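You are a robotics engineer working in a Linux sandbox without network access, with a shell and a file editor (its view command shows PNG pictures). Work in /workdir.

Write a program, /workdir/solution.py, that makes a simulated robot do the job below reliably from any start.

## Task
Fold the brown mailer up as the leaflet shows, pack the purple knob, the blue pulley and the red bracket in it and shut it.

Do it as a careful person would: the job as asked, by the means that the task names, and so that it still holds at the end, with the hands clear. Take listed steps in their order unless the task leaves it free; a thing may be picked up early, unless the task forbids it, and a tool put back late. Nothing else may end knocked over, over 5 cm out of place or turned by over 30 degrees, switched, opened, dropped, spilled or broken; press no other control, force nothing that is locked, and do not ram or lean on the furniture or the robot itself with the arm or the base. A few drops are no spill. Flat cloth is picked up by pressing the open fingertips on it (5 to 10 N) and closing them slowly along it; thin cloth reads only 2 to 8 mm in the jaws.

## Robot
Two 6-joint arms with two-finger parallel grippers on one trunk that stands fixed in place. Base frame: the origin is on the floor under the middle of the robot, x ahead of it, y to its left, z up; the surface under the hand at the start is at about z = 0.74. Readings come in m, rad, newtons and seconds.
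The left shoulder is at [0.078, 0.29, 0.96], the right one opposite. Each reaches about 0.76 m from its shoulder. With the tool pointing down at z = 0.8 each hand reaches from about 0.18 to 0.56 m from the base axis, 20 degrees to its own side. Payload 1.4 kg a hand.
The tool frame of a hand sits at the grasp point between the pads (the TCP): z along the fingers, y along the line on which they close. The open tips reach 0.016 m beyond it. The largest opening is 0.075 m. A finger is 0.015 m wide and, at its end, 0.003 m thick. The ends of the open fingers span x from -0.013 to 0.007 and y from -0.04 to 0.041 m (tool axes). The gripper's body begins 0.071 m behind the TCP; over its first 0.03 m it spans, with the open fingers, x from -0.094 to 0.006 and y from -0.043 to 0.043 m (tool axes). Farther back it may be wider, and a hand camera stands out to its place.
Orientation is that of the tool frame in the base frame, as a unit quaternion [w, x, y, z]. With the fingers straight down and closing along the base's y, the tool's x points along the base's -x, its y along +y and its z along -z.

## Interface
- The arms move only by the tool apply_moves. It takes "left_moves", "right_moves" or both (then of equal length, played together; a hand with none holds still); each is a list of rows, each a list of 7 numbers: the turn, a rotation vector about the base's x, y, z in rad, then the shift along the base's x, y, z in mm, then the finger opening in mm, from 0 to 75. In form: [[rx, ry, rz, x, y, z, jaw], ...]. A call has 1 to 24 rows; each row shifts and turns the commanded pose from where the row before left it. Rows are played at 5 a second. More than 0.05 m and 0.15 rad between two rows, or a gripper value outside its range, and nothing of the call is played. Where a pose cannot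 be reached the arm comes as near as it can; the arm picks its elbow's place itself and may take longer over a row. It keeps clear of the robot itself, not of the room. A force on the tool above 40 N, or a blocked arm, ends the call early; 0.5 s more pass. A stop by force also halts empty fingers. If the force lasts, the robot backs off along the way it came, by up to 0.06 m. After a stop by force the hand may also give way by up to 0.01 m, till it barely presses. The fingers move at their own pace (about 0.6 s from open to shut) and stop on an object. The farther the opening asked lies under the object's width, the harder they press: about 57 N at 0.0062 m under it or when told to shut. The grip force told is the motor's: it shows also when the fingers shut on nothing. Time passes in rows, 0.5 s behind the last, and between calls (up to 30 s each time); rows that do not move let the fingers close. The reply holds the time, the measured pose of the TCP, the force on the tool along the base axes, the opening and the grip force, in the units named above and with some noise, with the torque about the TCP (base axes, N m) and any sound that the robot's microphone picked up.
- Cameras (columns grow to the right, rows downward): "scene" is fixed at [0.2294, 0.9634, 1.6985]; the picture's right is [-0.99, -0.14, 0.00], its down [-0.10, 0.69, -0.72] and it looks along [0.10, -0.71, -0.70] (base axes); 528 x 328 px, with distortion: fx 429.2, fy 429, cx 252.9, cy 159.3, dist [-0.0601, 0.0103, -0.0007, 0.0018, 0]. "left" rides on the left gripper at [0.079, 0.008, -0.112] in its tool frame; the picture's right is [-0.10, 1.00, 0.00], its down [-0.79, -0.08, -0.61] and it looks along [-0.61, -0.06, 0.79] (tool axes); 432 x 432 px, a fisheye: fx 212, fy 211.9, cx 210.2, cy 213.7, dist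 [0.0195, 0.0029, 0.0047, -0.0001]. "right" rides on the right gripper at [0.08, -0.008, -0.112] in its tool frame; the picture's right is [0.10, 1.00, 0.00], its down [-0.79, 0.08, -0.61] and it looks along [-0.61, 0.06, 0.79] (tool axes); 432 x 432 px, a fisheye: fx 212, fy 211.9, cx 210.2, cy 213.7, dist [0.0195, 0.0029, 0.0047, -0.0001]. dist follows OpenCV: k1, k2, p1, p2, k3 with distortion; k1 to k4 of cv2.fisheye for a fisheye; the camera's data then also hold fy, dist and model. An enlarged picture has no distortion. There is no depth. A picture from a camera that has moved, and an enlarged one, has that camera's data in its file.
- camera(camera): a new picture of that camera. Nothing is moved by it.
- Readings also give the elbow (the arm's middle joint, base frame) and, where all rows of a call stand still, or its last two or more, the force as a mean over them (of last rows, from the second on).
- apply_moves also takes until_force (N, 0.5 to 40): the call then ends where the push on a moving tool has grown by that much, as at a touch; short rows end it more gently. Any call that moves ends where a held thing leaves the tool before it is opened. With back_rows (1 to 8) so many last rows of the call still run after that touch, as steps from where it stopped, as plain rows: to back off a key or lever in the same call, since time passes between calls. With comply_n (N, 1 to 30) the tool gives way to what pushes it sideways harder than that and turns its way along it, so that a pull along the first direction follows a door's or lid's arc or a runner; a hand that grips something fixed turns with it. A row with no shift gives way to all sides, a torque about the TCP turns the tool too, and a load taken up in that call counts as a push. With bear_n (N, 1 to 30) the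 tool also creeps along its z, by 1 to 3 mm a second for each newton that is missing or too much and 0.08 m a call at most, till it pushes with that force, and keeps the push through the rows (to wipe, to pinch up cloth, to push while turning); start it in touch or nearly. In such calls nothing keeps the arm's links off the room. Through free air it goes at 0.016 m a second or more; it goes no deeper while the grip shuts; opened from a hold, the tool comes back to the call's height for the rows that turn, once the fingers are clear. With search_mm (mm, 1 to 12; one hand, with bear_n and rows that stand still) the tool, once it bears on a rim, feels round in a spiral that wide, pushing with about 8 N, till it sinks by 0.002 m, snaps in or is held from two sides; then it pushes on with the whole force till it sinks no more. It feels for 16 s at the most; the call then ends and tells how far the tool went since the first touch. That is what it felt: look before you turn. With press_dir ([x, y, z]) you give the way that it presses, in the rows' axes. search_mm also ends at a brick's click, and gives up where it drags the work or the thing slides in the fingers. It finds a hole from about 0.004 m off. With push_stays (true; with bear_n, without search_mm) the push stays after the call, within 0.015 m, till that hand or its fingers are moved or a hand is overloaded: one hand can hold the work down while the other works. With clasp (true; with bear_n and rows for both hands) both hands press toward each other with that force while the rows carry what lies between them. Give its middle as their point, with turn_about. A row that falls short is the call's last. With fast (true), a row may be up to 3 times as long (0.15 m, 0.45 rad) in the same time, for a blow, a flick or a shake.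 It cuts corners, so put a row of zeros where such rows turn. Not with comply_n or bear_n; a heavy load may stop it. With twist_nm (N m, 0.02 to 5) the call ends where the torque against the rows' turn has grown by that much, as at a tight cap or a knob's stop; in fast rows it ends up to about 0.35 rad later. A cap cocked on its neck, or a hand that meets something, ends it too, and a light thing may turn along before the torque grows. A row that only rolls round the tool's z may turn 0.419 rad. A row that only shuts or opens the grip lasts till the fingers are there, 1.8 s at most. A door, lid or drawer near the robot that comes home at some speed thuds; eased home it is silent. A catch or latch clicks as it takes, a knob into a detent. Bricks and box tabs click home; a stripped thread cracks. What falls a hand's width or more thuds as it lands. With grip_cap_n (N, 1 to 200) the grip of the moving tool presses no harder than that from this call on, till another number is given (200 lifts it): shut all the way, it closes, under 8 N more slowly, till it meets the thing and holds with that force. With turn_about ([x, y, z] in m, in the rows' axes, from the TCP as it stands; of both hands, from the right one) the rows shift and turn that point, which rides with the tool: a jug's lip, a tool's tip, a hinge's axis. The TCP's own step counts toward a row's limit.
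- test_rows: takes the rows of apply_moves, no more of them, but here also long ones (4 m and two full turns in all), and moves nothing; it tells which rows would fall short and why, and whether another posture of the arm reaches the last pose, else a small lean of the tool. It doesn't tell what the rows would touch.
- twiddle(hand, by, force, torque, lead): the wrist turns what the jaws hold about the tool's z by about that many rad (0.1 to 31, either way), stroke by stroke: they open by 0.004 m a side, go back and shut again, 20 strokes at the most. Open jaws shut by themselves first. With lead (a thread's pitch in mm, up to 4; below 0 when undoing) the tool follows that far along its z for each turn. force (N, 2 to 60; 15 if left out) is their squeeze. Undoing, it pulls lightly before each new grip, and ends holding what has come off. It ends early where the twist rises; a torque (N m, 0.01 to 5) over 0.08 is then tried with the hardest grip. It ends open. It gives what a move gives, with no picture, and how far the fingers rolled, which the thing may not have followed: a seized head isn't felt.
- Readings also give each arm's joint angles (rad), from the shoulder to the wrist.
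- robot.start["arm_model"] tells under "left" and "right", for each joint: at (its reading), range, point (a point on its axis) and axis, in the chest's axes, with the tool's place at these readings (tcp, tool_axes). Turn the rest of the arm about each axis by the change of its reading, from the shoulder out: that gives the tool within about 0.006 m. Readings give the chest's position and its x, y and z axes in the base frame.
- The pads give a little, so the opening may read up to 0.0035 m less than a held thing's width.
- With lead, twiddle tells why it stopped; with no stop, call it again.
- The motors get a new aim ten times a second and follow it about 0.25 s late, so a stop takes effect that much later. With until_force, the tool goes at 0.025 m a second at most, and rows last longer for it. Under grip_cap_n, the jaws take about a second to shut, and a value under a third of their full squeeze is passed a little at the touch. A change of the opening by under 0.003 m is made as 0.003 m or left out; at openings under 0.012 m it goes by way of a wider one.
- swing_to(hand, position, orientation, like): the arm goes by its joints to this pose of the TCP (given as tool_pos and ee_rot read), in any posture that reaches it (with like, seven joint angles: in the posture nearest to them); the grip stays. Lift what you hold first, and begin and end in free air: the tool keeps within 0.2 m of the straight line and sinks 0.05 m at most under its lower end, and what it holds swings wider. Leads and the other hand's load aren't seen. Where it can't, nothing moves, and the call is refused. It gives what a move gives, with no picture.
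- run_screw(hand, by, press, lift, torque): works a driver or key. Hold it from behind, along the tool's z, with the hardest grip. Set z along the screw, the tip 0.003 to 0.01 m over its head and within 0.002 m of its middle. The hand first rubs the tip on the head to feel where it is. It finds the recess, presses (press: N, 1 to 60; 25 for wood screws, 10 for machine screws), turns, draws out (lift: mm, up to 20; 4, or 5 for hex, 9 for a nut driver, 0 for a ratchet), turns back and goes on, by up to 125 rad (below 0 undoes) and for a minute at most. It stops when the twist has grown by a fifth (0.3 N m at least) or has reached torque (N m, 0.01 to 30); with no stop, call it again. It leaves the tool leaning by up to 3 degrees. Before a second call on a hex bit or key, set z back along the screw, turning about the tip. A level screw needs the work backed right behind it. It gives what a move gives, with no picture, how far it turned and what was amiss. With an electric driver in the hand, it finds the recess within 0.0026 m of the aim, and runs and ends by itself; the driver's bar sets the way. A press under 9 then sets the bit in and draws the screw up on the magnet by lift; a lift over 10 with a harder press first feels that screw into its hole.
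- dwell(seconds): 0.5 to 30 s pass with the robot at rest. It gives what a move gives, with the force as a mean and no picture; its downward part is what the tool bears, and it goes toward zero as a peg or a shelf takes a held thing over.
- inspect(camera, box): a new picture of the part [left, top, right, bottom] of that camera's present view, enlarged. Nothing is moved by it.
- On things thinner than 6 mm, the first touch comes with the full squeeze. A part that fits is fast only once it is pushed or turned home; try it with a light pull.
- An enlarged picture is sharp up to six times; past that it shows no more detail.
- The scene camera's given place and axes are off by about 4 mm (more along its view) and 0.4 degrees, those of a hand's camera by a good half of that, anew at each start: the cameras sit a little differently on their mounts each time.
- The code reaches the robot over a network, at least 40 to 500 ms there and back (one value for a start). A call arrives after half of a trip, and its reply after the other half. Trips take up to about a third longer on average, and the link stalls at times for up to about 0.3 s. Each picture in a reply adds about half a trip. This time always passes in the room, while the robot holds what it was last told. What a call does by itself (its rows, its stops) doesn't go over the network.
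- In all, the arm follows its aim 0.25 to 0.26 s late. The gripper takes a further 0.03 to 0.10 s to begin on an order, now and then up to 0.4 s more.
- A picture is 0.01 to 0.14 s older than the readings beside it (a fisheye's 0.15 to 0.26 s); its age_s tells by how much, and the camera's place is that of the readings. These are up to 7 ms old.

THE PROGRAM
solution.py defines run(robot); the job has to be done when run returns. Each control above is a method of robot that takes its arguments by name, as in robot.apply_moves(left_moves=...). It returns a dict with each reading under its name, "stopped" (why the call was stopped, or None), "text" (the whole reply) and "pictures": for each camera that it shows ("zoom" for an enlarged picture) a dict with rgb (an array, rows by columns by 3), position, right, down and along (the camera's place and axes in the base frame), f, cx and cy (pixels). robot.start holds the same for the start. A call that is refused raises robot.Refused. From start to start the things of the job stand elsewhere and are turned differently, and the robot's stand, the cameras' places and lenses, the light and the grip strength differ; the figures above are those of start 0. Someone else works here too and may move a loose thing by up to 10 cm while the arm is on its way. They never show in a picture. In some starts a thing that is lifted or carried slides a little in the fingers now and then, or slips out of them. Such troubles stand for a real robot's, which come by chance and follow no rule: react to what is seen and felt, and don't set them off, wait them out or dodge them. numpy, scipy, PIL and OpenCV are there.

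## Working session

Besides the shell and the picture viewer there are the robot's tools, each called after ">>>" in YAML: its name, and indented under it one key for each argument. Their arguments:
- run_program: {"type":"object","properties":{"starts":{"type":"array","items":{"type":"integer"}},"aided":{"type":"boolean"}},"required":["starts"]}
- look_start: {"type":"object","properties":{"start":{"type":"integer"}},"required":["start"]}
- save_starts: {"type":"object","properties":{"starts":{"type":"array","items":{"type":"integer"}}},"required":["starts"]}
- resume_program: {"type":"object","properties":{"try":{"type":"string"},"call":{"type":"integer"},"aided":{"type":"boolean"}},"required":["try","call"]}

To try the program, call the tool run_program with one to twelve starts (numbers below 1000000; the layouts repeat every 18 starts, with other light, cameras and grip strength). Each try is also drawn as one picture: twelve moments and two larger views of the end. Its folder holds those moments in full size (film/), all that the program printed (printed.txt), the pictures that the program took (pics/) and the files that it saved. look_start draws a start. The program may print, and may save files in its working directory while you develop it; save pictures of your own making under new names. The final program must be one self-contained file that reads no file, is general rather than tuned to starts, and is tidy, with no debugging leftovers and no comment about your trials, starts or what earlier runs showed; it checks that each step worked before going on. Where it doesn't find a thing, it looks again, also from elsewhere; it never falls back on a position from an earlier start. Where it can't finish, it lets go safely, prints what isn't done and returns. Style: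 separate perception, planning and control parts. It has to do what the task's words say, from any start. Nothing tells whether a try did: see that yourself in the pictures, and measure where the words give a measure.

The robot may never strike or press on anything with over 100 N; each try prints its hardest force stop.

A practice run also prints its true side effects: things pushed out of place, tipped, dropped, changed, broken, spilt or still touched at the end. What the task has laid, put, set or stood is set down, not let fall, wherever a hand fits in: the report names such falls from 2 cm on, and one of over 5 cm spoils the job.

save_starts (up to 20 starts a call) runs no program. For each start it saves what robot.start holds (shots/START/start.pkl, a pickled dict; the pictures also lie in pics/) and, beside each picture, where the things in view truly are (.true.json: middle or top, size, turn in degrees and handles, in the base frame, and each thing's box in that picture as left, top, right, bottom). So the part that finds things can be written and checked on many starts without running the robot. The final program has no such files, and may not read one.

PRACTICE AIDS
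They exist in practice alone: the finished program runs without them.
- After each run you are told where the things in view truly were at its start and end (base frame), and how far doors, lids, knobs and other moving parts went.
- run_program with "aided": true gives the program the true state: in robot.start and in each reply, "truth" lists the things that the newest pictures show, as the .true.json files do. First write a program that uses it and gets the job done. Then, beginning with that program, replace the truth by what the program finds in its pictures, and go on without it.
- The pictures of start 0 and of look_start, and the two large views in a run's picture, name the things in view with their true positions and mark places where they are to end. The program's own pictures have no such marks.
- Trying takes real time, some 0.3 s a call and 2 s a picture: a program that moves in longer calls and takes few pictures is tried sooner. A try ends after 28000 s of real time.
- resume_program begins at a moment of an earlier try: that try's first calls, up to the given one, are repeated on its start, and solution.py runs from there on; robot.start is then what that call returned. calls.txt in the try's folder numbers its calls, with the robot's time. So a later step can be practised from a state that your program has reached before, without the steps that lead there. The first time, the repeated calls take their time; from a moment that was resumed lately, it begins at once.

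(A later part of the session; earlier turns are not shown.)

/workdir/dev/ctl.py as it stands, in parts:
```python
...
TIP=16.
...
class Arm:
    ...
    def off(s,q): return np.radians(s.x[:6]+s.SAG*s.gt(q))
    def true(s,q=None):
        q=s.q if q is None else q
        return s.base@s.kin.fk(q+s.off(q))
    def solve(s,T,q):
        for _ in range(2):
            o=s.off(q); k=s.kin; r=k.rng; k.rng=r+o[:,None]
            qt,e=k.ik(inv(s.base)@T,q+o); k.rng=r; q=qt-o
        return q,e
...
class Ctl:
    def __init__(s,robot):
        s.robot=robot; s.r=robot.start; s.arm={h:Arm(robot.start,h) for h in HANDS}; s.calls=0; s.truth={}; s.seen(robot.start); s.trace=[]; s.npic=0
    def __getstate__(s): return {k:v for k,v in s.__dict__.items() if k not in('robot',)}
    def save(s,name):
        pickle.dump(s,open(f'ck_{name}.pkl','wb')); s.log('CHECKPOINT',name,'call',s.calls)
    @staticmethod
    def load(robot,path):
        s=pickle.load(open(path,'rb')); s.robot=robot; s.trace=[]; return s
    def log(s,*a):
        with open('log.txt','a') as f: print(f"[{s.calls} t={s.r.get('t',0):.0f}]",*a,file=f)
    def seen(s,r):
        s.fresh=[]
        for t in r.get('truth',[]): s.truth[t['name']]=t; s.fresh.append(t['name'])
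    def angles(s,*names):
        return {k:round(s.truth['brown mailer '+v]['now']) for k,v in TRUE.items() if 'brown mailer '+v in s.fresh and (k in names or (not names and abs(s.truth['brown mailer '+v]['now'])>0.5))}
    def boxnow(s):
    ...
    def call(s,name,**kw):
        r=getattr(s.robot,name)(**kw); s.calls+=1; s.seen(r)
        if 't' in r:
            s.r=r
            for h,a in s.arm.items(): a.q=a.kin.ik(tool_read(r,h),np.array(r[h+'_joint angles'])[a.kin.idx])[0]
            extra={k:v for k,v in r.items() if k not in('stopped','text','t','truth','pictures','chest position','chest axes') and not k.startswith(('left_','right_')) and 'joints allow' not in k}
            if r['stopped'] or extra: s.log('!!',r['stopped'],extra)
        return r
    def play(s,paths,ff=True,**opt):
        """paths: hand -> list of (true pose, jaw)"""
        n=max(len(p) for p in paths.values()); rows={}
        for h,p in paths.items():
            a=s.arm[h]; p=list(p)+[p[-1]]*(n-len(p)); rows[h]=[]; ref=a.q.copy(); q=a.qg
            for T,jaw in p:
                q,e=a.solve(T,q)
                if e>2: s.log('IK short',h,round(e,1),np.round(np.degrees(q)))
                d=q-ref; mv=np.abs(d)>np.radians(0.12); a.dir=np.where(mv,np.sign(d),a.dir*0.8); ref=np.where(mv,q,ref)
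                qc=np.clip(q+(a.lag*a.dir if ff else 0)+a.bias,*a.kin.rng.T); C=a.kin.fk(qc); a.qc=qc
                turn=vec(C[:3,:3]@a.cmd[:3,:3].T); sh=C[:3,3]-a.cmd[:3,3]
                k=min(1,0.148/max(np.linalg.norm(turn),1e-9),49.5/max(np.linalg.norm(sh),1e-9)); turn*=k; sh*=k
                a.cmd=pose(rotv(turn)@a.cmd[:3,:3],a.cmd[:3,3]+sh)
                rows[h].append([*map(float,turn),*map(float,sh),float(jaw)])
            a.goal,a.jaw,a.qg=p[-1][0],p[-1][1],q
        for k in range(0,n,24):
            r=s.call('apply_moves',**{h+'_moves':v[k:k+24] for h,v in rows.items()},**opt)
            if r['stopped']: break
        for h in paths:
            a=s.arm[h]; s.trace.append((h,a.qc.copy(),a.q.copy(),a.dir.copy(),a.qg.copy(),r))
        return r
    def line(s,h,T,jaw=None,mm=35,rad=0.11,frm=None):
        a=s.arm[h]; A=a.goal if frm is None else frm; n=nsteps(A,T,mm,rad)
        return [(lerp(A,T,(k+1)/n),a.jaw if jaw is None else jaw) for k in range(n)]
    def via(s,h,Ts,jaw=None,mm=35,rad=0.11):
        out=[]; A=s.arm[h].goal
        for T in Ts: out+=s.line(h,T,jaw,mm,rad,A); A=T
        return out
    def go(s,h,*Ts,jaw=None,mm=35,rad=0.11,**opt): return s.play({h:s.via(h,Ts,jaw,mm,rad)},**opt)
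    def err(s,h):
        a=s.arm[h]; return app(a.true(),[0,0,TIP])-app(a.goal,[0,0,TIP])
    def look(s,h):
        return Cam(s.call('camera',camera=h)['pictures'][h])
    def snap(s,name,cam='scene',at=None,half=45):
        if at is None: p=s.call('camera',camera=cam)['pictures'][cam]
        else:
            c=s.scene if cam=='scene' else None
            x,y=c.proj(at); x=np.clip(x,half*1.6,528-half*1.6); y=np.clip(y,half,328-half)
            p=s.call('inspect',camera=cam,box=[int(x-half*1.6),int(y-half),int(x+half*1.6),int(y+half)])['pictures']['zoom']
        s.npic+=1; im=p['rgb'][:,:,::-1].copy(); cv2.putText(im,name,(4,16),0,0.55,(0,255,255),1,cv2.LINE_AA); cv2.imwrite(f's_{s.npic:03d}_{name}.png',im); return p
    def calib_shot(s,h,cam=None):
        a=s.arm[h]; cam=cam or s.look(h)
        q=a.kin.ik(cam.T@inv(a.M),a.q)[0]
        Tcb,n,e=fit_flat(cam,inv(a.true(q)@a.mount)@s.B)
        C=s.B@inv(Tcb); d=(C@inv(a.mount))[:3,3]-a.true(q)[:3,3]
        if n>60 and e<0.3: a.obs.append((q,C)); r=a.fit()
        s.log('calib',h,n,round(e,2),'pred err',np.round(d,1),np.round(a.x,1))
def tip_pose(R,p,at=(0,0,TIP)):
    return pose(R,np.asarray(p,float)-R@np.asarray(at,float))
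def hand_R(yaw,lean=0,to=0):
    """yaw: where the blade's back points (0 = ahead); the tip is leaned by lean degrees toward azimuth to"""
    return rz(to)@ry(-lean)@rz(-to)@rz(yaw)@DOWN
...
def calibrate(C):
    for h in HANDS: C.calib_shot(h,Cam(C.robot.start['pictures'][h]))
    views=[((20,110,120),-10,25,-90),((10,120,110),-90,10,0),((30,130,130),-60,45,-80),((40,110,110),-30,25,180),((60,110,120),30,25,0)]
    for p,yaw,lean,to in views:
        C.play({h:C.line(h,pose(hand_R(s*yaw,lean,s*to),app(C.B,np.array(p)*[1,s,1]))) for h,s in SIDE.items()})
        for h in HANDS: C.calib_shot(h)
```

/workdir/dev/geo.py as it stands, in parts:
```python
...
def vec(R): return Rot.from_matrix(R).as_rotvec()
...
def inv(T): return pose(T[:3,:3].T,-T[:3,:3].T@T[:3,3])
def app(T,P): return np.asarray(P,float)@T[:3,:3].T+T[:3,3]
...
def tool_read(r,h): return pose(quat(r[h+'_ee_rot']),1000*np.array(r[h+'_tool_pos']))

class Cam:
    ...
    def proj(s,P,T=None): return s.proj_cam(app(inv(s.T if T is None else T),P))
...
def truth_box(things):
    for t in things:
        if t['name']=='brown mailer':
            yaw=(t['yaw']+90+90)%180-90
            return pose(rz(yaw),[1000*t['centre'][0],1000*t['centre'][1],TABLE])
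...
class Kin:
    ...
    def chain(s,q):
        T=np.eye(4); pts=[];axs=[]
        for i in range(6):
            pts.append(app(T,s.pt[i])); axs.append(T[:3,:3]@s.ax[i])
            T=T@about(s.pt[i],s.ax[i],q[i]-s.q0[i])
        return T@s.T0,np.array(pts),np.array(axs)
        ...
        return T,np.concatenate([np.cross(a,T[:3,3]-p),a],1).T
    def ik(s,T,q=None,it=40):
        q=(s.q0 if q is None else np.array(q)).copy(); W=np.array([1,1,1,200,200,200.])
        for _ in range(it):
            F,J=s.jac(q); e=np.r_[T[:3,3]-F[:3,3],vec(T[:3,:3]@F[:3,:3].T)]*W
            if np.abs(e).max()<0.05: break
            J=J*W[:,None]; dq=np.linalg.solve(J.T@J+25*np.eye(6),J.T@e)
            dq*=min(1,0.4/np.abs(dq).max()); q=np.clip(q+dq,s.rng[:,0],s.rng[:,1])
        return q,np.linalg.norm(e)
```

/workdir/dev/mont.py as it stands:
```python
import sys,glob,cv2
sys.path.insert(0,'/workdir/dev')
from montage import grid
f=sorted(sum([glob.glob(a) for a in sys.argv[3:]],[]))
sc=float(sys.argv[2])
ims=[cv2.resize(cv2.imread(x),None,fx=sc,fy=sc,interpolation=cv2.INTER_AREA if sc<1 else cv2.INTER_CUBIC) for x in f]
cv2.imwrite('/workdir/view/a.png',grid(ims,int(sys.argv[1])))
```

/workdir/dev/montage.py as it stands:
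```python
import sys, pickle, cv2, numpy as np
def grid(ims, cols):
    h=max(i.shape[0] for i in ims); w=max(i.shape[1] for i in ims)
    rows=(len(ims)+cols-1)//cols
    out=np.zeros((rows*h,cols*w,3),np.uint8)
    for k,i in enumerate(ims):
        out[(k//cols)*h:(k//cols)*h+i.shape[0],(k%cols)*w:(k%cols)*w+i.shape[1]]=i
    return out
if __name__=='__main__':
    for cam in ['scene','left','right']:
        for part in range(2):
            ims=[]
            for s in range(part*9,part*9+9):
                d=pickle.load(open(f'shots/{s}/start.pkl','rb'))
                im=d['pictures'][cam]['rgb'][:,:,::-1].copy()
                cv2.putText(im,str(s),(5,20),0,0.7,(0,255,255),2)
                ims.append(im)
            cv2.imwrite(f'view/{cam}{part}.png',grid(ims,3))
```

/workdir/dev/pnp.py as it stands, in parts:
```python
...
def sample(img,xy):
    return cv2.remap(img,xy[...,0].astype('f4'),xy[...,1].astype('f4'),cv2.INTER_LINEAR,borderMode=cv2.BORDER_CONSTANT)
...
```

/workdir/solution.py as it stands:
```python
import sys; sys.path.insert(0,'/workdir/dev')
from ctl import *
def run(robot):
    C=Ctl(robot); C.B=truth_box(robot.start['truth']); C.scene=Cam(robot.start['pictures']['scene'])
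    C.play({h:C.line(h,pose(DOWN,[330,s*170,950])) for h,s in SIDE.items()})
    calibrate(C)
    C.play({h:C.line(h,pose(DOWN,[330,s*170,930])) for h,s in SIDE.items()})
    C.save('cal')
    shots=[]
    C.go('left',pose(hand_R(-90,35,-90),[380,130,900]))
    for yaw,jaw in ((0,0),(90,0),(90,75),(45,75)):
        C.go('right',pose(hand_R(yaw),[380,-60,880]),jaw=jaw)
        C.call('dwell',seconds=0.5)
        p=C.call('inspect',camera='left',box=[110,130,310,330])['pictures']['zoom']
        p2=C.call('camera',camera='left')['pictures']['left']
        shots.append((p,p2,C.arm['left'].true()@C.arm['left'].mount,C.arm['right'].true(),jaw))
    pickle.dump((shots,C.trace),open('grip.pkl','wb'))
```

View /workdir/view/a.png

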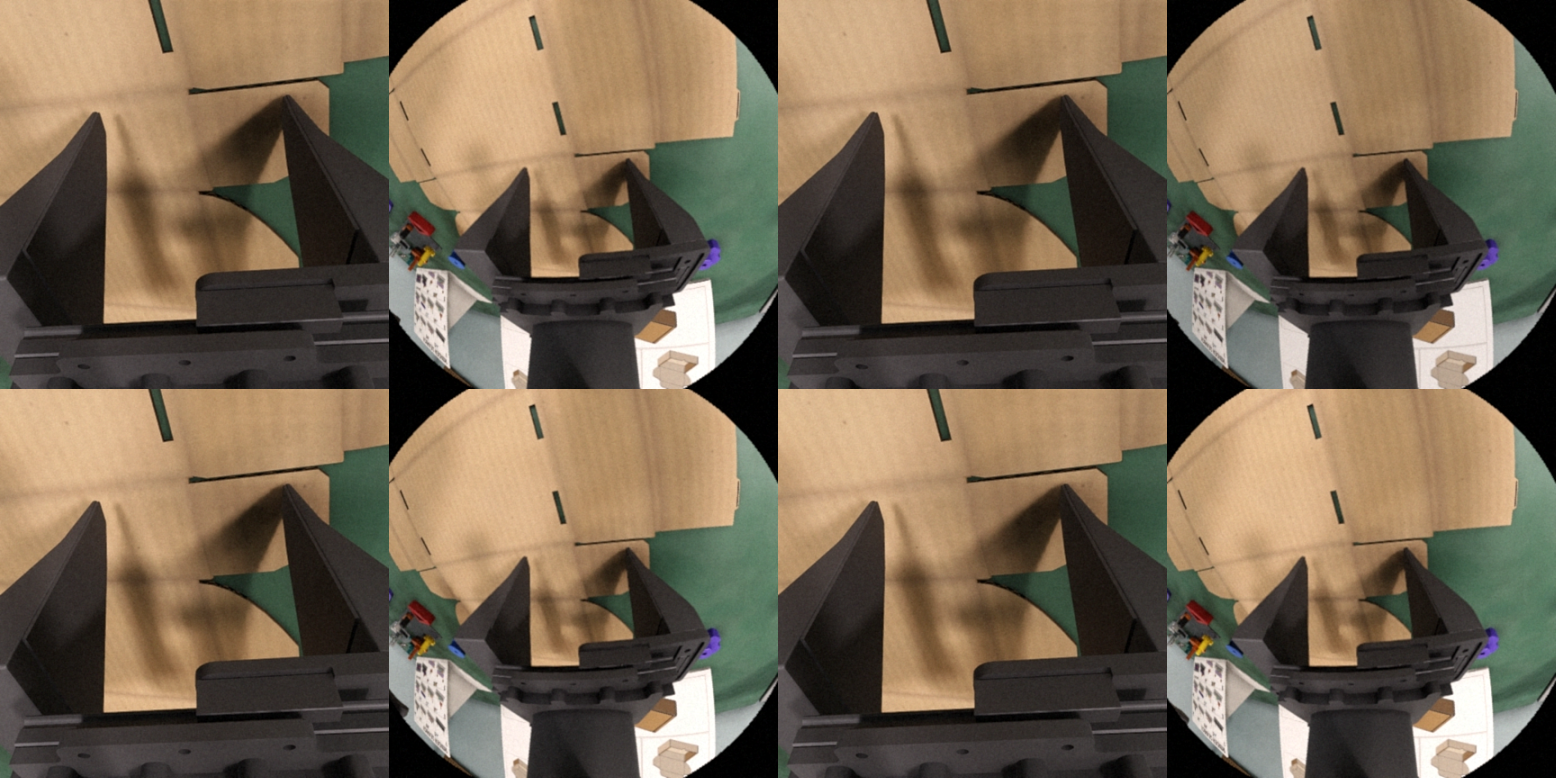

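```bash
cd /workdir; python3 - <<'EOF'
import re
s=open('dev/geo.py').read()
i=s.index("    def ik(s,T")
s=s[:i]+'''    def ik(s,T,q=None,it=40,rng=None,at=(0,0,16.)):
        """nearest joints; at a limit the point `at` is kept and the turn gives way. Returns q, mm short, degrees short"""
        q=(s.q0 if q is None else np.array(q)).copy(); rng=s.rng if rng is None else rng; q=np.clip(q,*rng.T)
        W=np.array([1,1,1,25,25,25.]); goal=app(T,at)
        for _ in range(it):
            F,p,a=s.chain(q); tip=app(F,at); J=np.concatenate([np.cross(a,tip-p),a],1).T*W[:,None]
            e=np.r_[goal-tip,vec(T[:3,:3]@F[:3,:3].T)]*W; free=np.ones(6,bool)
            for _ in range(3):
                dq=np.zeros(6); A=J[:,free]; dq[free]=np.linalg.solve(A.T@A+2*np.eye(free.sum()),A.T@e)
                hit=((q<=rng[:,0]+1e-9)&(dq<0))|((q>=rng[:,1]-1e-9)&(dq>0))
                if not hit.any(): break
                free&=~hit
            if np.abs(dq).max()<2e-5: break
            q=np.clip(q+dq*min(1,0.25/np.abs(dq).max()),*rng.T)
        return q,(np.linalg.norm(e[:3]),np.degrees(np.linalg.norm(e[3:])/25))
'''
open('dev/geo.py','w').write(s)
s=open('dev/ctl.py').read()
s=s.replace('''            o=s.off(q); k=s.kin; r=k.rng; k.rng=r+o[:,None]
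            qt,e=k.ik(inv(s.base)@T,q+o); k.rng=r; q=qt-o''','''            o=s.off(q); qt,e=s.kin.ik(inv(s.base)@T,q+o,rng=s.kin.rng+o[:,None]+[0.05,-0.05]); q=qt-o''')
s=s.replace('''                if e>2: s.log('IK short',h,round(e,1),np.round(np.degrees(q)))''','''                if e[0]>3: raise RuntimeError(f'IK short {h} {e} {np.degrees(q)} {T[:3,3]}')
                if e[1]>worst[0]: worst=(round(e[1]),np.round(np.degrees(q)))''')
s=s.replace("ref=a.q.copy(); q=a.qg","ref=a.q.copy(); q=a.qg; worst=(1,None)")
s=s.replace("            a.goal,a.jaw,a.qg=p[-1][0],p[-1][1],q","            a.goal,a.jaw,a.qg=p[-1][0],p[-1][1],q\n            if worst[0]>1: s.log('IK lean',h,worst)")
s=s.replace("and 'joints allow' not in k}","and 'joints allow' not in k and 'so far' not in k}")
s=s.replace('''        r=getattr(s.robot,name)(**kw); s.calls+=1; s.seen(r)''','''        if s.robot is None:
            s.calls+=1
            for a in s.arm.values(): a.q=a.qg.copy()
            return dict(s.r,pictures={c:s.pic for c in ('left','right','scene','zoom')},stopped=None)
        r=getattr(s.robot,name)(**kw); s.calls+=1; s.seen(r)''')
s=s.replace("s.trace=[]; s.npic=0","s.trace=[]; s.npic=0; s.pic=robot.start['pictures']['left']")
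s=s.replace('''            if r['stopped'] or extra: s.log('!!',r['stopped'],extra)''','''            if r['stopped'] or extra: s.log('!!',r['stopped'] or extra)
            if r['stopped'] and 'now the measured' in r['stopped']:
                for h,a in s.arm.items():
                    if h+'_moves' in kw: a.cmd=tool_read(r,h); a.qg=a.q.copy(); a.goal=a.true()''')
s=s.replace("        a=s.arm[h]; cam=cam or s.look(h)\n","        a=s.arm[h]; cam=cam or s.look(h)\n        if s.robot is None: return\n")
s=s.replace("((40,110,110),-30,25,180),((60,110,120),30,25,0)","((20,100,130),-30,8,180),((60,110,120),30,25,0)")
s=s.replace("        with open('log.txt','a') as f: print(","        with open('log.txt' if s.robot else '/dev/stdout','a') as f: print(")
s=s.replace("        pickle.dump(s,open(f'ck_{name}.pkl','wb')); s.log","        if s.robot: pickle.dump(s,open(f'ck_{name}.pkl','wb'))\n        s.log")
s=s.replace("        s.npic+=1; im=p","        if s.robot is None: return p\n        s.npic+=1; im=p")
open('dev/ctl.py','w').write(s)
EOF
cat > dev/dry.py <<'EOF'
"""dry run of solution.py: python3 dev/dry.py START"""
import sys,os,json,pickle,runpy
sys.path.insert(0,'/workdir/dev')
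import ctl
class Fake:
    def __bool__(s): return False
s=int(sys.argv[1]); f=Fake(); f.start=pickle.load(open(f'/workdir/shots/{s}/start.pkl','rb'))
f.start['truth']=sum([json.load(open(f'/workdir/shots/{s}/pics/000_{c}.true.json'))['things'] for c in ['scene','left','right']],[])
i0=ctl.Ctl.__init__
def init(self,robot): i0(self,robot); self.robot=None
ctl.Ctl.__init__=init
l0=ctl.Ctl.load
ctl.Ctl.load=staticmethod(lambda robot,path:l0(None,path))
os.makedirs('/tmp/dry',exist_ok=True); os.chdir('/tmp/dry')
runpy.run_path('/workdir/solution.py')['run'](f)
EOF
sed -i "s/    for h in HANDS: C.calib_shot(h,Cam(C.robot.start\['pictures'\]\[h\]))/    for h in HANDS: C.calib_shot(h,Cam(C.start['pictures'][h]))/; s/s.robot=robot; s.r=robot.start;/s.robot=robot; s.start=s.r=robot.start;/" dev/ctl.py
python3 dev/dry.py 13
```

```text
[17 t=0] CHECKPOINT cal call 17
```

>>> run_program:
  starts: [13]
  aided: true

```text
start 13: the program ran to its end; ended at 45 s after 34 calls; force stops 0; side effects: none; picture: runs/006_start13/film.png
truly, at the start (base frame, m): brown mailer middle [0.369, -0.002, 0.741], turned -97.0 degrees; purple knob middle [0.638, 0.151, 0.75], turned -125.0 degrees; brown mailer inside top [0.373, -0.003, 0.743], turned -97.0 degrees; blue pulley middle [0.572, -0.274, 0.75], turned 41.0 degrees; red bracket middle [0.464, -0.272, 0.75], turned 70.0 degrees; brown mailer left front ear middle [0.296, 0.13, 0.741], turned to -0.0 degrees (shut 90.0, open 0.0); brown mailer front wall middle [0.28, 0.009, 0.741], turned to 0.0 degrees (shut 90.0, open 0.0); bearing plate middle [0.37, -0.47, 0.744], turned -90.0 degrees; brown mailer left outer wall middle [0.385, 0.124, 0.741], turned to 0.0 degrees (shut 90.0, open 0.0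); brown mailer left wall top middle [0.389, 0.157, 0.741], turned to 0.0 degrees (shut 90.0, open 0.0); brown mailer left inner wall middle [0.393, 0.188, 0.741], turned to 0.0 degrees (shut 90.0, open 0.0); spacer tube middle [0.456, -0.502, 0.763], turned -90.0 degrees; spacer tube middle [0.456, -0.45, 0.763], turned -90.0 degrees; brown mailer left back ear middle [0.473, 0.108, 0.741], turned to 0.0 degrees (shut 90.0, open 0.0); brown mailer right front ear middle [0.266, -0.113, 0.741], turned to -0.0 degrees (shut 90.0, open 0.0); brown mailer back wall middle [0.459, -0.013, 0.741], turned to -0.0 degrees (shut 90.0, open 0.0)
truly, at the end (base frame, m): brown mailer middle [0.369, -0.002, 0.741], turned -97.0 degrees; purple knob middle [0.638, 0.151, 0.75], turned -125.0 degrees; brown mailer inside top [0.373, -0.003, 0.743], turned -97.0 degrees; blue pulley middle [0.572, -0.274, 0.75], turned 41.0 degrees; red bracket middle [0.464, -0.272, 0.75], turned 70.0 degrees; brown mailer right outer wall middle [0.353, -0.129, 0.741], turned to 0.0 degrees (shut 90.0, open 0.0); brown mailer left outer wall middle [0.385, 0.124, 0.741], turned to 0.0 degrees (shut 90.0, open 0.0); brown mailer left wall top middle [0.389, 0.157, 0.741], turned to 0.0 degrees (shut 90.0, open 0.0); brown mailer back wall middle [0.459, -0.013, 0.741], turned to -0.0 degrees (shut 90.0, open 0.0); brown mailer left inner wall middle [0.393, 0.188, 0.741], turned to 0.0 degrees (shut 90.0, open 0.0); brown mailer right back ear middle [0.443, -0.134, 0.741], turned to 0.0 degrees (shut 90.0, open 0.0); brown mailer right wall top middle [0.35, -0.161, 0.741], turned to 0.0 degrees (shut 90.0, open 0.0); brown mailer left front ear middle [0.296, 0.13, 0.741], turned to -0.0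 degrees (shut 90.0, open 0.0); brown mailer front wall middle [0.28, 0.009, 0.741], turned to 0.0 degrees (shut 90.0, open 0.0); brown mailer left back ear middle [0.473, 0.108, 0.741], turned to 0.0 degrees (shut 90.0, open 0.0); brown mailer right front ear middle [0.266, -0.113, 0.741], turned to -0.0 degrees (shut 90.0, open 0.0)
truly, parts that move: brown mailer left front ear turns from 90 (shut) to 0 (open) degrees: -0 at the start, -0 to -0 on the way, -0 at the end; brown mailer front wall turns from 90 (shut) to 0 (open) degrees: 0 at the start, 0 to 0 on the way, 0 at the end; brown mailer left outer wall turns from 90 (shut) to 0 (open) degrees: 0 at the start, 0 to 0 on the way, 0 at the end; brown mailer left wall top turns from 90 (shut) to 0 (open) degrees: 0 at the start, 0 to 0 on the way, 0 at the end; brown mailer left inner wall turns from 90 (shut) to 0 (open) degrees: 0 at the start, 0 to 0 on the way, 0 at the end; brown mailer left back ear turns from 90 (shut) to 0 (open) degrees: 0 at the start, 0 to 0 on the way, 0 at the end; brown mailer right front ear turns from 90 (shut) to 0 (open) degrees: -0 at the start, -0 to -0 on the way, -0 at the end; brown mailer back wall turns from 90 (shut) to 0 (open) degrees: -0 at the start, -0 to -0 on the way, -0 at the end
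```

```bash
cd /workdir; R=$(ls -d runs/* | tail -1); tail -7 $R/log.txt; python3 dev/mont.py 4 0.9 $(ls $R/pics/*.png | tail -8)
```

```text
[9 t=12] calib left 156 0.09 pred err [ 0.3 -1.7  1.5] [-0.  -0.   0.   3.3 -0.4  1.8 17.2  0.1  0.4  0.3 -0.4  0.2  1.3  0.6  7.  -0.2  0.  -0.1]
[10 t=12] calib right 138 0.1 pred err [0.2 1.2 1.8] [  0.   -0.2   0.1  -6.6   1.6  -2.8 -24.3   2.3   0.2   0.   -1.1   0.4   0.9  -0.2   1.2  -0.    0.1  -0. ]
[12 t=16] calib left 121 0.17 pred err [2.3 0.9 0.7] [-0.  -0.1  0.2  3.4 -0.4  1.8 17.9 -0.5 -0.5  0.3 -0.6  0.3  1.5  1.   6.8 -0.2  0.  -0.1]
[13 t=16] calib right 87 0.09 pred err [ 1.  -1.3 -0.9] [  0.   -0.2   0.2  -6.6   1.6  -2.9 -24.4   2.3   0.5   0.   -1.1   0.4   0.6  -0.3   1.7  -0.1   0.1   0. ]
[15 t=20] calib left 110 0.11 pred err [ 0.3  2.3 -0.4] [-0.  -0.1  0.2  3.3 -0.5  1.7 17.3 -0.   0.1  0.3 -0.6  0.3  1.8  1.2  7.6 -0.2  0.  -0.2]
[16 t=20] calib right 124 0.11 pred err [-1.  -0.4  0.2] [  0.   -0.2   0.3  -6.7   1.7  -2.9 -24.5   2.5   0.7   0.   -1.1   0.4   0.3  -0.2   1.6  -0.2   0.1   0. ]
[17 t=23] CHECKPOINT cal call 17
```

View /workdir/view/a.png

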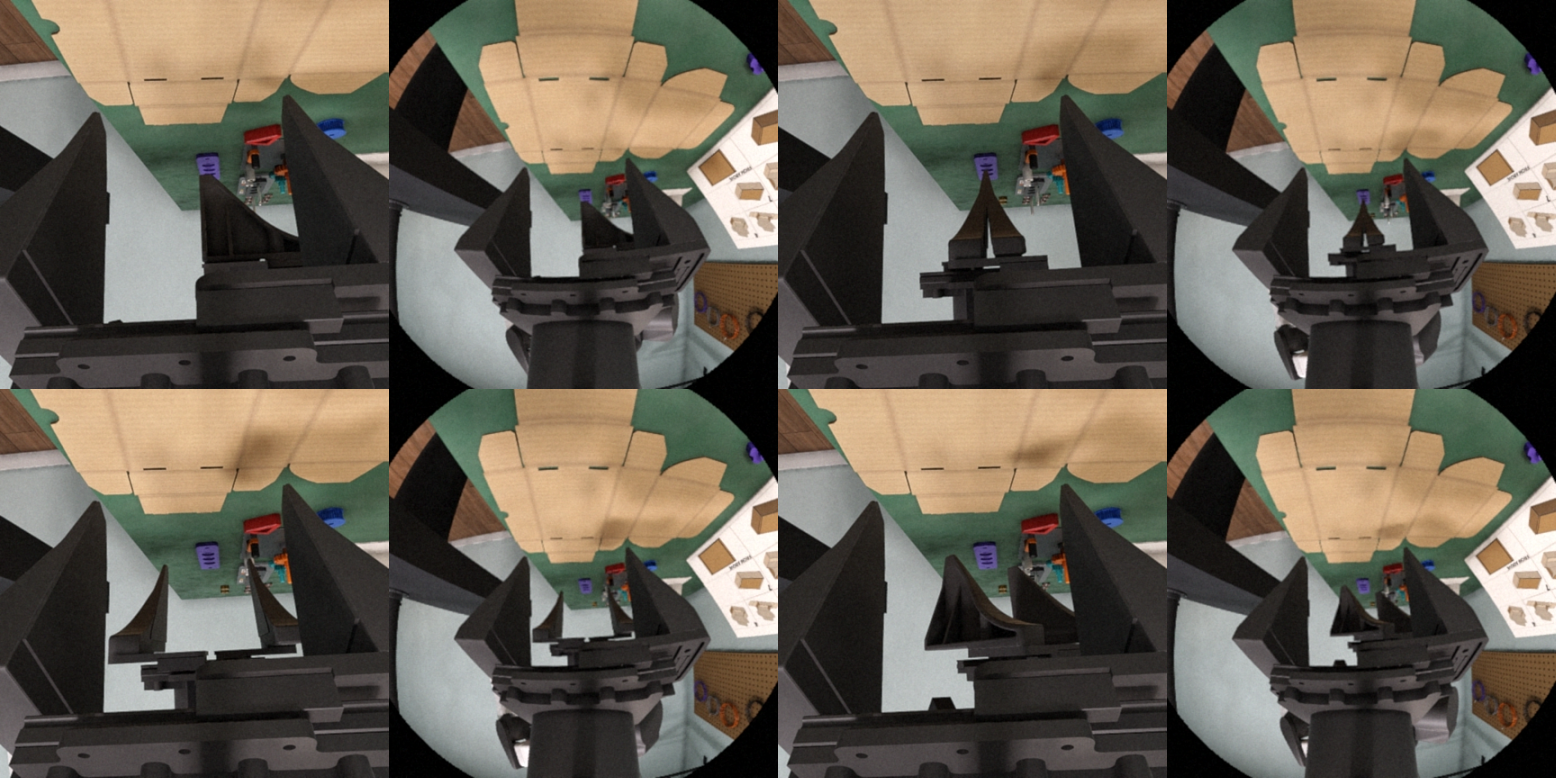

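```bash
cd /workdir; cat > dev/grip.py <<'EOF'
from ctl import *
from montage import grid
shots,trace=pickle.load(open('runs/006_start13/grip.pkl','rb'))
ims=[];S=4
for k,(p,p2,Tc,Tr,jaw) in enumerate(shots[:3]):
    c=Cam(p); A,Z=np.meshgrid(np.arange(-100,30,1/S) if k==0 else np.arange(-65,65,1/S),np.arange(-90,30,1/S))
    X=np.stack([A,0*A,Z],-1) if k==0 else np.stack([0*A-4,A,Z],-1)
    px=c.proj(app(Tr,X),Tc); im=sample(c.rgb.astype('f4'),px); im=(255*(im/255)**0.5).astype('u1')[:,:,::-1].copy()
    a0=-A[0,0]
    for a in range(-100,100,10): cv2.line(im,(int((a+a0)*S),0),(int((a+a0)*S),480),(0,255,255) if a==0 else (90,90,160),1)
    for z in range(-90,30,10): cv2.line(im,(0,(z+90)*S),(520,(z+90)*S),(0,255,255) if z==0 else (90,90,160),1)
    ims.append(im)
cv2.imwrite('view/a.png',grid(ims,3))
C=pickle.load(open('runs/006_start13/ck_cal.pkl','rb'))
for h,qc,q,d,qg,r in trace:
    a=C.arm[h]; print(h,'goal-q',np.round(np.degrees(qg-q),2),'dir',np.round(d,1),'tip',np.round(app(a.true(q),[0,0,16])-app(a.true(qg),[0,0,16]),1), np.round(np.degrees(np.array(r[h+'_joint angles'])[a.kin.idx]-q),1))
EOF
python3 dev/grip.py
```

```text
left goal-q [-0.01 -0.46 -0.1  -0.12 -0.06  0.1 ] dir [-0.3  0.3  0.2 -0.3  0.  -0.3] tip [-1.   0.6 -2.4] [ 0.  -0.1 -0.  -0.   0.1  0. ]
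right goal-q [ 0.07  0.32 -0.56 -0.39  0.66  0.3 ] dir [ 1.  1. -1.  1. -1.  1.] tip [-4.6 -0.3 -0.5] [-0.  -0.   0.1 -0.   0.  -0. ]
left goal-q [-0.01 -0.52  0.57 -0.13 -0.15 -0.05] dir [-1.  1. -1. -1. -1. -1.] tip [ 1.8 -0.3 -1.2] [ 0.   0.1 -0.  -0.   0.   0.1]
right goal-q [ 0.22  0.17  0.22  0.02 -0.12 -0.01] dir [-0.8  0.8 -0.8 -0.8 -0.8 -0.8] tip [ 2.5 -1.1  1.8] [-0.1  0.1 -0.1  0.   0.  -0. ]
left goal-q [-0.16 -0.19  0.01 -0.07 -0.18 -0.38] dir [ 1. -1.  1. -1.  1. -1.] tip [-1. -0. -1.] [ 0.   0.  -0.1 -0.  -0.  -0.2]
right goal-q [-0.13  0.21 -0.55  0.27 -0.2   0.07] dir [ 1. -1.  1. -1.  1. -1.] tip [-1.5 -0.8 -0.7] [-0.1 -0.1  0.  -0.  -0.1 -0.1]
left goal-q [ 0.04  0.07 -0.43  0.16 -0.2   0.04] dir [-1.  -0.8  1.  -1.  -1.   1. ] tip [-1.5  1.2 -1.8] [ 0.   0.1 -0.1  0.1 -0.1 -0.1]
right goal-q [-0.08  0.22 -0.34 -0.14 -0.15  0.16] dir [-1.  -0.8  1.  -1.  -1.   1. ] tip [-2.1 -0.4 -0.6] [-0.   0.1 -0.  -0.1 -0.   0.1]
left goal-q [-0.24 -0.13  0.43 -0.44 -0.34  0.07] dir [ 1.  1. -1.  1.  1.  1.] tip [-0.3 -0.4  1. ] [-0.  -0.1  0.  -0.1 -0.   0. ]
right goal-q [ 0.04  0.2  -0.34 -0.06 -0.13  0.09] dir [ 1.  1. -1.  1.  1.  1.] tip [-1.  -1.4  0.3] [ 0.   0.1 -0.2  0.1  0.1 -0. ]
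left goal-q [ 0.06 -0.01 -0.29 -0.07  0.21  0.16] dir [ 1. -1.  1. -1.  1.  1.] tip [-2.   1.  -1.8] [-0.   0.  -0.  -0.  -0.  -0.1]
right goal-q [-0.    0.02 -0.3   0.17 -0.09  0.09] dir [ 1. -1.  1. -1.  1.  1.] tip [-0.9 -0.8 -1.2] [ 0.1  0.  -0.   0.1  0.  -0.1]
left goal-q [ 0.19 -0.38  0.63 -0.41  0.37  0.08] dir [-1. -1. -1.  1. -1. -1.] tip [ 1.1 -0.6  0.9] [ 0.  -0.1  0.1 -0.   0.1 -0.1]
right goal-q [ 0.1  -0.29  0.23 -0.31 -0.16  0.15] dir [-1.  1. -1.  1. -1. -1.] tip [ 0.  -1.2 -0.5] [-0.1 -0.   0.  -0.1  0.  -0.1]
left goal-q [-0.04 -0.23  0.33 -0.49 -0.04 -0.  ] dir [-1.  1. -1.  1. -1. -1.] tip [-0.5  0.1 -0.1] [ 0.  -0.1  0.1 -0.1  0.   0. ]
right goal-q [-0.16  0.6  -0.65 -0.2   0.15 -0.19] dir [ 1.  1. -1.  1. -1.  1.] tip [-3.6 -0.1  1.9] [-0.   0.1 -0.1  0.  -0.1 -0. ]
right goal-q [-0.11 -0.07 -0.14  0.28  0.02  0.12] dir [ 1. -1.  1. -1.  0. -1.] tip [-0.1  1.  -1.2] [ 0.   0.   0.  -0.   0.1  0. ]
right goal-q [-0.14 -0.06  0.31 -0.42  0.01  0.02] dir [ 0.8 -0.8 -1.   1.   0.  -0.8] tip [-0.8  0.6  1. ] [ 0.   0.  -0.1  0.1  0.  -0. ]
right goal-q [ 0.08  0.03 -0.03 -0.15 -0.    0.04] dir [-1.  1. -1.  1.  0.  1.] tip [-0.2 -0.9  0.2] [-0.   0.1 -0.1  0.1  0.  -0. ]
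```

View /workdir/view/a.png

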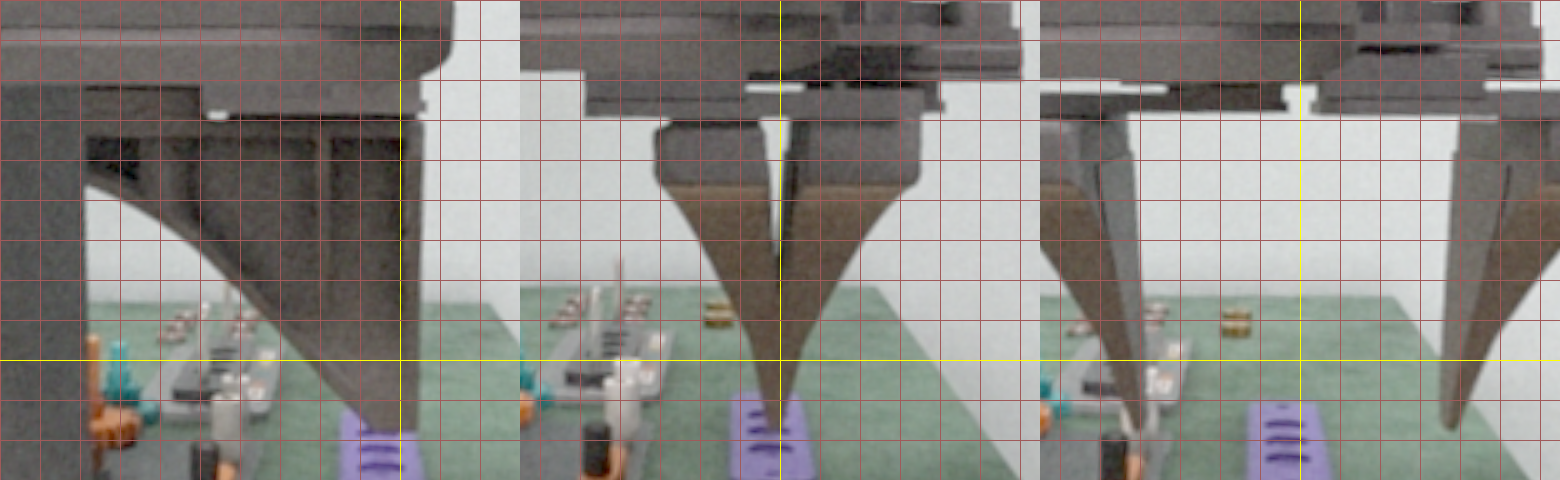

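```bash
cd /workdir; cat >> dev/ctl.py <<'EOF'
def status(C,tag,*hs):
    s=' '.join(f"{h[0]}:tip{np.round(app(inv(C.B)@C.arm[h].true(),[0,0,TIP]),1)} err{np.round(C.B[:3,:3].T@C.err(h),1)} F{np.round(C.B[:3,:3].T@C.r[h+'_wrist_force'])}" for h in hs)
    t=C.truth['brown mailer']; b=inv(C.B)@truth_box([t])
    C.log(tag,s,C.angles(),'box',np.round(b[:2,3]),round(np.degrees(vec(b[:3,:3])[2])),t['tilt'])
def bp(C,p,yaw,lean=0,to=0,at=(0,0,TIP)):
    return C.B@tip_pose(hand_R(yaw,lean,to),p,at)
EOF
cat > solution.py <<'EOF'
import sys; sys.path.insert(0,'/workdir/dev')
from ctl import *
def run(robot):
    C=Ctl.load(robot,'/workdir/runs/006_start13/ck_cal.pkl')
    at=(-1,37.5,TIP)
    C.play({'right':C.via('right',[bp(C,[0,-20,40],0,20,90)],jaw=0),'left':C.via('left',[bp(C,[0,232,80],0,25,-90,at),bp(C,[0,232,20],0,25,-90,at)],jaw=75)})
    C.go('right',bp(C,[0,-20,-14],0,20,90),mm=8); status(C,'hold','right')
    C.go('left',bp(C,[0,230,-2],0,25,-90,at),mm=5); status(C,'down','left')
    C.go('left',bp(C,[0,221,-2],0,25,-90,at),mm=3); status(C,'near','left')
    C.go('left',bp(C,[0,213,-1],0,25,-90,at),mm=3); status(C,'push','left')
    C.snap('push','left')
    def arc(a,r): return bp(C,[0,98.3+r*np.cos(np.radians(a)),r*np.sin(np.radians(a))],0,25,-90,at)
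    for a,r in ((3,114),(8,114),(15,112),(30,108),(45,105),(60,105)):
        C.go('left',arc(a,r),mm=4); status(C,f'arc{a}','left')
        if a in (15,45): C.snap(f'arc{a}',at=app(C.B,[0,150,20]))
    C.go('left',arc(45,135),arc(10,150),mm=10); status(C,'free','left')
    C.call('dwell',seconds=3); status(C,'free','left')
    C.snap('free',at=app(C.B,[0,150,20]))
    C.save('e')
EOF
python3 dev/dry.py 13 | grep -i 'IK\|Error\|line'
```

```text
(no output)
```

>>> resume_program:
  try: "006_start13"
  call: 17
  aided: true

```text
start 13: the program ran to its end; ended at 52 s after 17 calls; force stops 0; side effects: mailer is still touched; picture: runs/007_start13/film.png
truly, at the start (base frame, m): brown mailer middle [0.369, -0.002, 0.741], turned -97.0 degrees; purple knob middle [0.638, 0.151, 0.75], turned -125.0 degrees; brown mailer inside top [0.373, -0.003, 0.743], turned -97.0 degrees; blue pulley middle [0.572, -0.274, 0.75], turned 41.0 degrees; red bracket middle [0.464, -0.272, 0.75], turned 70.0 degrees; brown mailer left front ear middle [0.296, 0.13, 0.741], turned to -0.0 degrees (shut 90.0, open 0.0); brown mailer front wall middle [0.28, 0.009, 0.741], turned to 0.0 degrees (shut 90.0, open 0.0); bearing plate middle [0.37, -0.47, 0.744], turned -90.0 degrees; brown mailer left outer wall middle [0.385, 0.124, 0.741], turned to 0.0 degrees (shut 90.0, open 0.0); brown mailer left wall top middle [0.389, 0.157, 0.741], turned to 0.0 degrees (shut 90.0, open 0.0); brown mailer left inner wall middle [0.393, 0.188, 0.741], turned to 0.0 degrees (shut 90.0, open 0.0); spacer tube middle [0.456, -0.502, 0.763], turned -90.0 degrees; spacer tube middle [0.456, -0.45, 0.763], turned -90.0 degrees; brown mailer left back ear middle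 [0.473, 0.108, 0.741], turned to 0.0 degrees (shut 90.0, open 0.0); brown mailer right front ear middle [0.266, -0.113, 0.741], turned to -0.0 degrees (shut 90.0, open 0.0); brown mailer back wall middle [0.459, -0.013, 0.741], turned to -0.0 degrees (shut 90.0, open 0.0)
truly, at the end (base frame, m): brown mailer middle [0.37, 0.0, 0.741], turned -97.0 degrees; purple knob middle [0.638, 0.151, 0.75], turned -125.0 degrees; brown mailer inside top [0.374, -0.001, 0.743], turned -97.0 degrees; blue pulley middle [0.572, -0.274, 0.75], turned 41.0 degrees; red bracket middle [0.464, -0.272, 0.75], turned 70.0 degrees; brown mailer left inner wall middle [0.394, 0.19, 0.743], turned to 0.7 degrees (shut 90.0, open 0.0); brown mailer left wall top middle [0.39, 0.158, 0.742], turned to 0.9 degrees (shut 90.0, open 0.0); brown mailer front wall middle [0.28, 0.011, 0.742], turned to 0.0 degrees (shut 90.0, open 0.0); brown mailer back wall middle [0.46, -0.011, 0.741], turned to 0.0 degrees (shut 90.0, open 0.0); brown mailer right outer wall middle [0.354, -0.127, 0.742], turned to 0.0 degrees (shut 90.0, open 0.0); brown mailer left outer wall middle [0.386, 0.126, 0.742], turned to 0.5 degrees (shut 90.0, open 0.0); brown mailer right front ear middle [0.266, -0.111, 0.742], turned to 0.0 degrees (shut 90.0, open 0.0); brown mailer right back ear middle [0.443, -0.133, 0.742], turned to 0.0 degrees (shut 90.0, open 0.0); brown mailer right wall top middle [0.35, -0.159, 0.742], turned to -0.0 degrees (shut 90.0, open 0.0); brown mailer left front ear middle [0.296, 0.132, 0.742], turned to 0.0 degrees (shut 90.0, open 0.0); brown mailer left back ear middle [0.473, 0.11, 0.742], turned to 0.0 degrees (shut 90.0, open 0.0)
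truly, parts that move: brown mailer left front ear turns from 90 (shut) to 0 (open) degrees: -0 at the start, -0 to -0 on the way, 0 at the end; brown mailer front wall turns from 90 (shut) to 0 (open) degrees: 0 at the start, 0 to 0 on the way, 0 at the end; brown mailer left outer wall turns from 90 (shut) to 0 (open) degrees: 0 at the start, 0 to 0.6 on the way, 0.5 at the end; brown mailer left wall top turns from 90 (shut) to 0 (open) degrees: 0 at the start, 0 to 0.9 on the way, 0.9 at the end; brown mailer left inner wall turns from 90 (shut) to 0 (open) degrees: 0 at the start, 0 to 0.7 on the way, 0.7 at the end; brown mailer left back ear turns from 90 (shut) to 0 (open) degrees: 0 at the start, 0 to 0 on the way, 0 at the end; brown mailer right front ear turns from 90 (shut) to 0 (open) degrees: -0 at the start, -0 to -0 on the way, 0 at the end; brown mailer back wall turns from 90 (shut) to 0 (open) degrees: -0 at the start, -0 to -0 on the way, 0 at the end
```

```bash
cd /workdir; R=$(ls -d runs/* | tail -1); cat $R/log.txt; python3 dev/mont.py 2 1 "$R/s_*.png"
```

```text
[19 t=28] hold r:tip[ -0.8 -19.8   3. ] err[-0.8  0.2 17. ] F[-3. -3. 10.] {} box [1. 1.] 0 0
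[20 t=29] down l:tip[ -3.2 195.8  18.3] err[-2.2 -0.2  4.4] F[-0.  2.  7.] {} box [1. 1.] 0 0
[21 t=31] near l:tip[ -2.4 194.5  18.5] err[-1.4  7.5  4.7] F[2. 5. 7.] {} box [1. 1.] 0 0
[22 t=32] push l:tip[ -0.7 184.6  18.9] err[0.3 5.6 4.1] F[2. 2. 1.] {} box [1. 1.] 0 0
[24 t=34] arc3 l:tip[ -2.6 184.7  19.9] err[-1.6  6.5 -1.9] F[ 6.  1. -2.] {} box [1. 1.] 0 0
[25 t=35] arc8 l:tip[  0.6 180.1  33.2] err[1.6 2.9 1.5] F[-1.  2. -2.] {'outerL': 1, 'topL': 1, 'innerL': 1} box [1. 1.] 0 0
[26 t=37] arc15 l:tip[  1.6 171.6  46.7] err[ 2.6 -0.9  1.9] F[ 4.  1. -2.] {'outerL': 1, 'topL': 1, 'innerL': 1} box [1. 1.] 0 0
[28 t=39] arc30 l:tip[ -0.5 157.5  70.5] err[ 0.5 -0.4  0.7] F[ 2.  1. -2.] {'outerL': 1, 'topL': 1, 'innerL': 1} box [1. 1.] 0 0
[29 t=42] arc45 l:tip[ -1.2 137.4  90.5] err[-0.2 -1.1  0.4] F[-2.  1. -2.] {'outerL': 1, 'topL': 1, 'innerL': 1} box [1. 2.] 0 0
[31 t=44] arc60 l:tip[ -1.3 116.4 107.5] err[-0.3 -0.4  0.7] F[ 1.  1. -1.] {'outerL': 1, 'topL': 1, 'innerL': 1} box [1. 2.] 0 0
[32 t=48] free l:tip[ -4.4 213.6  39.7] err[-3.4  1.5 -2.2] F[-2. -1.  2.] {'topL': 1, 'innerL': 1} box [1. 2.] 0 0
[33 t=51] free l:tip[ -4.8 213.8  39.4] err[-3.8  1.8 -2.5] F[-0. -1.  1.] {'topL': 1, 'innerL': 1} box [1. 2.] 0 0
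[34 t=51] CHECKPOINT e call 34
```

View /workdir/view/a.png

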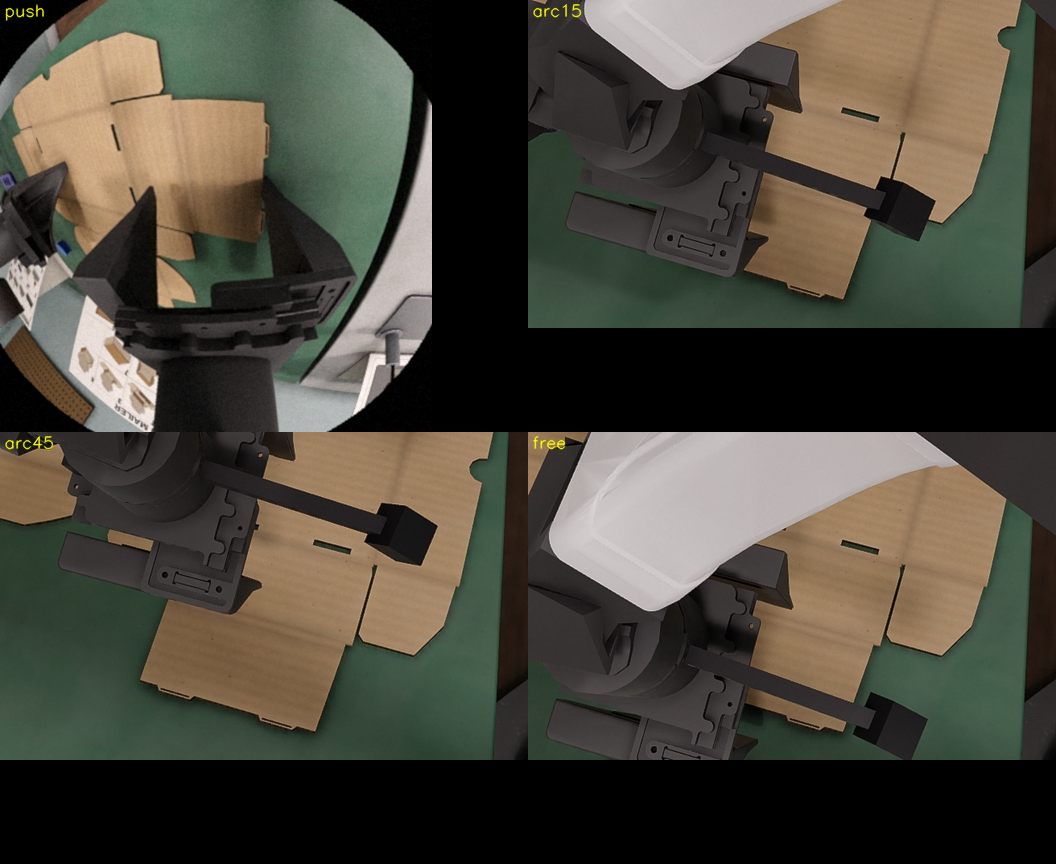

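```bash
cd /workdir; sed -i "s/t={s.r.get('t',0):.0f}\]/t={s.r.get('t',0):.0f} w={time.strftime('%M:%S')}]/" dev/ctl.py; sed -i "s/{k:round(s.truth\['brown mailer '+v\]\['now'\])/{k:round(s.truth['brown mailer '+v]['now'],1)/" dev/ctl.py
cat > solution.py <<'EOF'
import sys; sys.path.insert(0,'/workdir/dev')
from ctl import *
def run(robot):
    C=Ctl.load(robot,'/workdir/runs/006_start13/ck_cal.pkl')
    at=(-1,37.5,TIP); L=10
    C.play({'right':C.via('right',[bp(C,[0,-20,40],0,20,90)],jaw=0),'left':C.via('left',[bp(C,[0,228,80],0,L,-90,at),bp(C,[0,228,20],0,L,-90,at)],jaw=75)})
    C.play({'right':C.via('right',[bp(C,[0,-20,-20],0,20,90)],mm=12),'left':C.via('left',[bp(C,[0,226,-1],0,L,-90,at)],mm=5)}); status(C,'down','left','right')
    C.go('left',bp(C,[0,205,-1],0,L,-90,at),mm=5); status(C,'push','left')
    def arc(a,r,L=L): return bp(C,[0,98.3+r*np.cos(np.radians(a)),r*np.sin(np.radians(a))],0,L,-90,at)
    for a,r in ((3,107),(7,107)):
        C.go('left',arc(a,r),mm=2); status(C,f'arc{a}','left')
    C.go('left',arc(7,126),mm=8); status(C,'back','left')
    C.go('left',arc(1,126,25),arc(1,108,25),mm=8); status(C,'under','left')
    for a,r in ((15,108),(30,105),(60,100)):
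        C.go('left',arc(a,r,25),mm=10); status(C,f'arc{a}','left')
    C.go('left',arc(20,105,25),arc(5,135,25),mm=20); status(C,'free','left')
    C.call('dwell',seconds=2); status(C,'free','left')
    C.save('e')
EOF
python3 dev/dry.py 13 | grep -i 'IK\|Error\|line'
```

```text
(no output)
```

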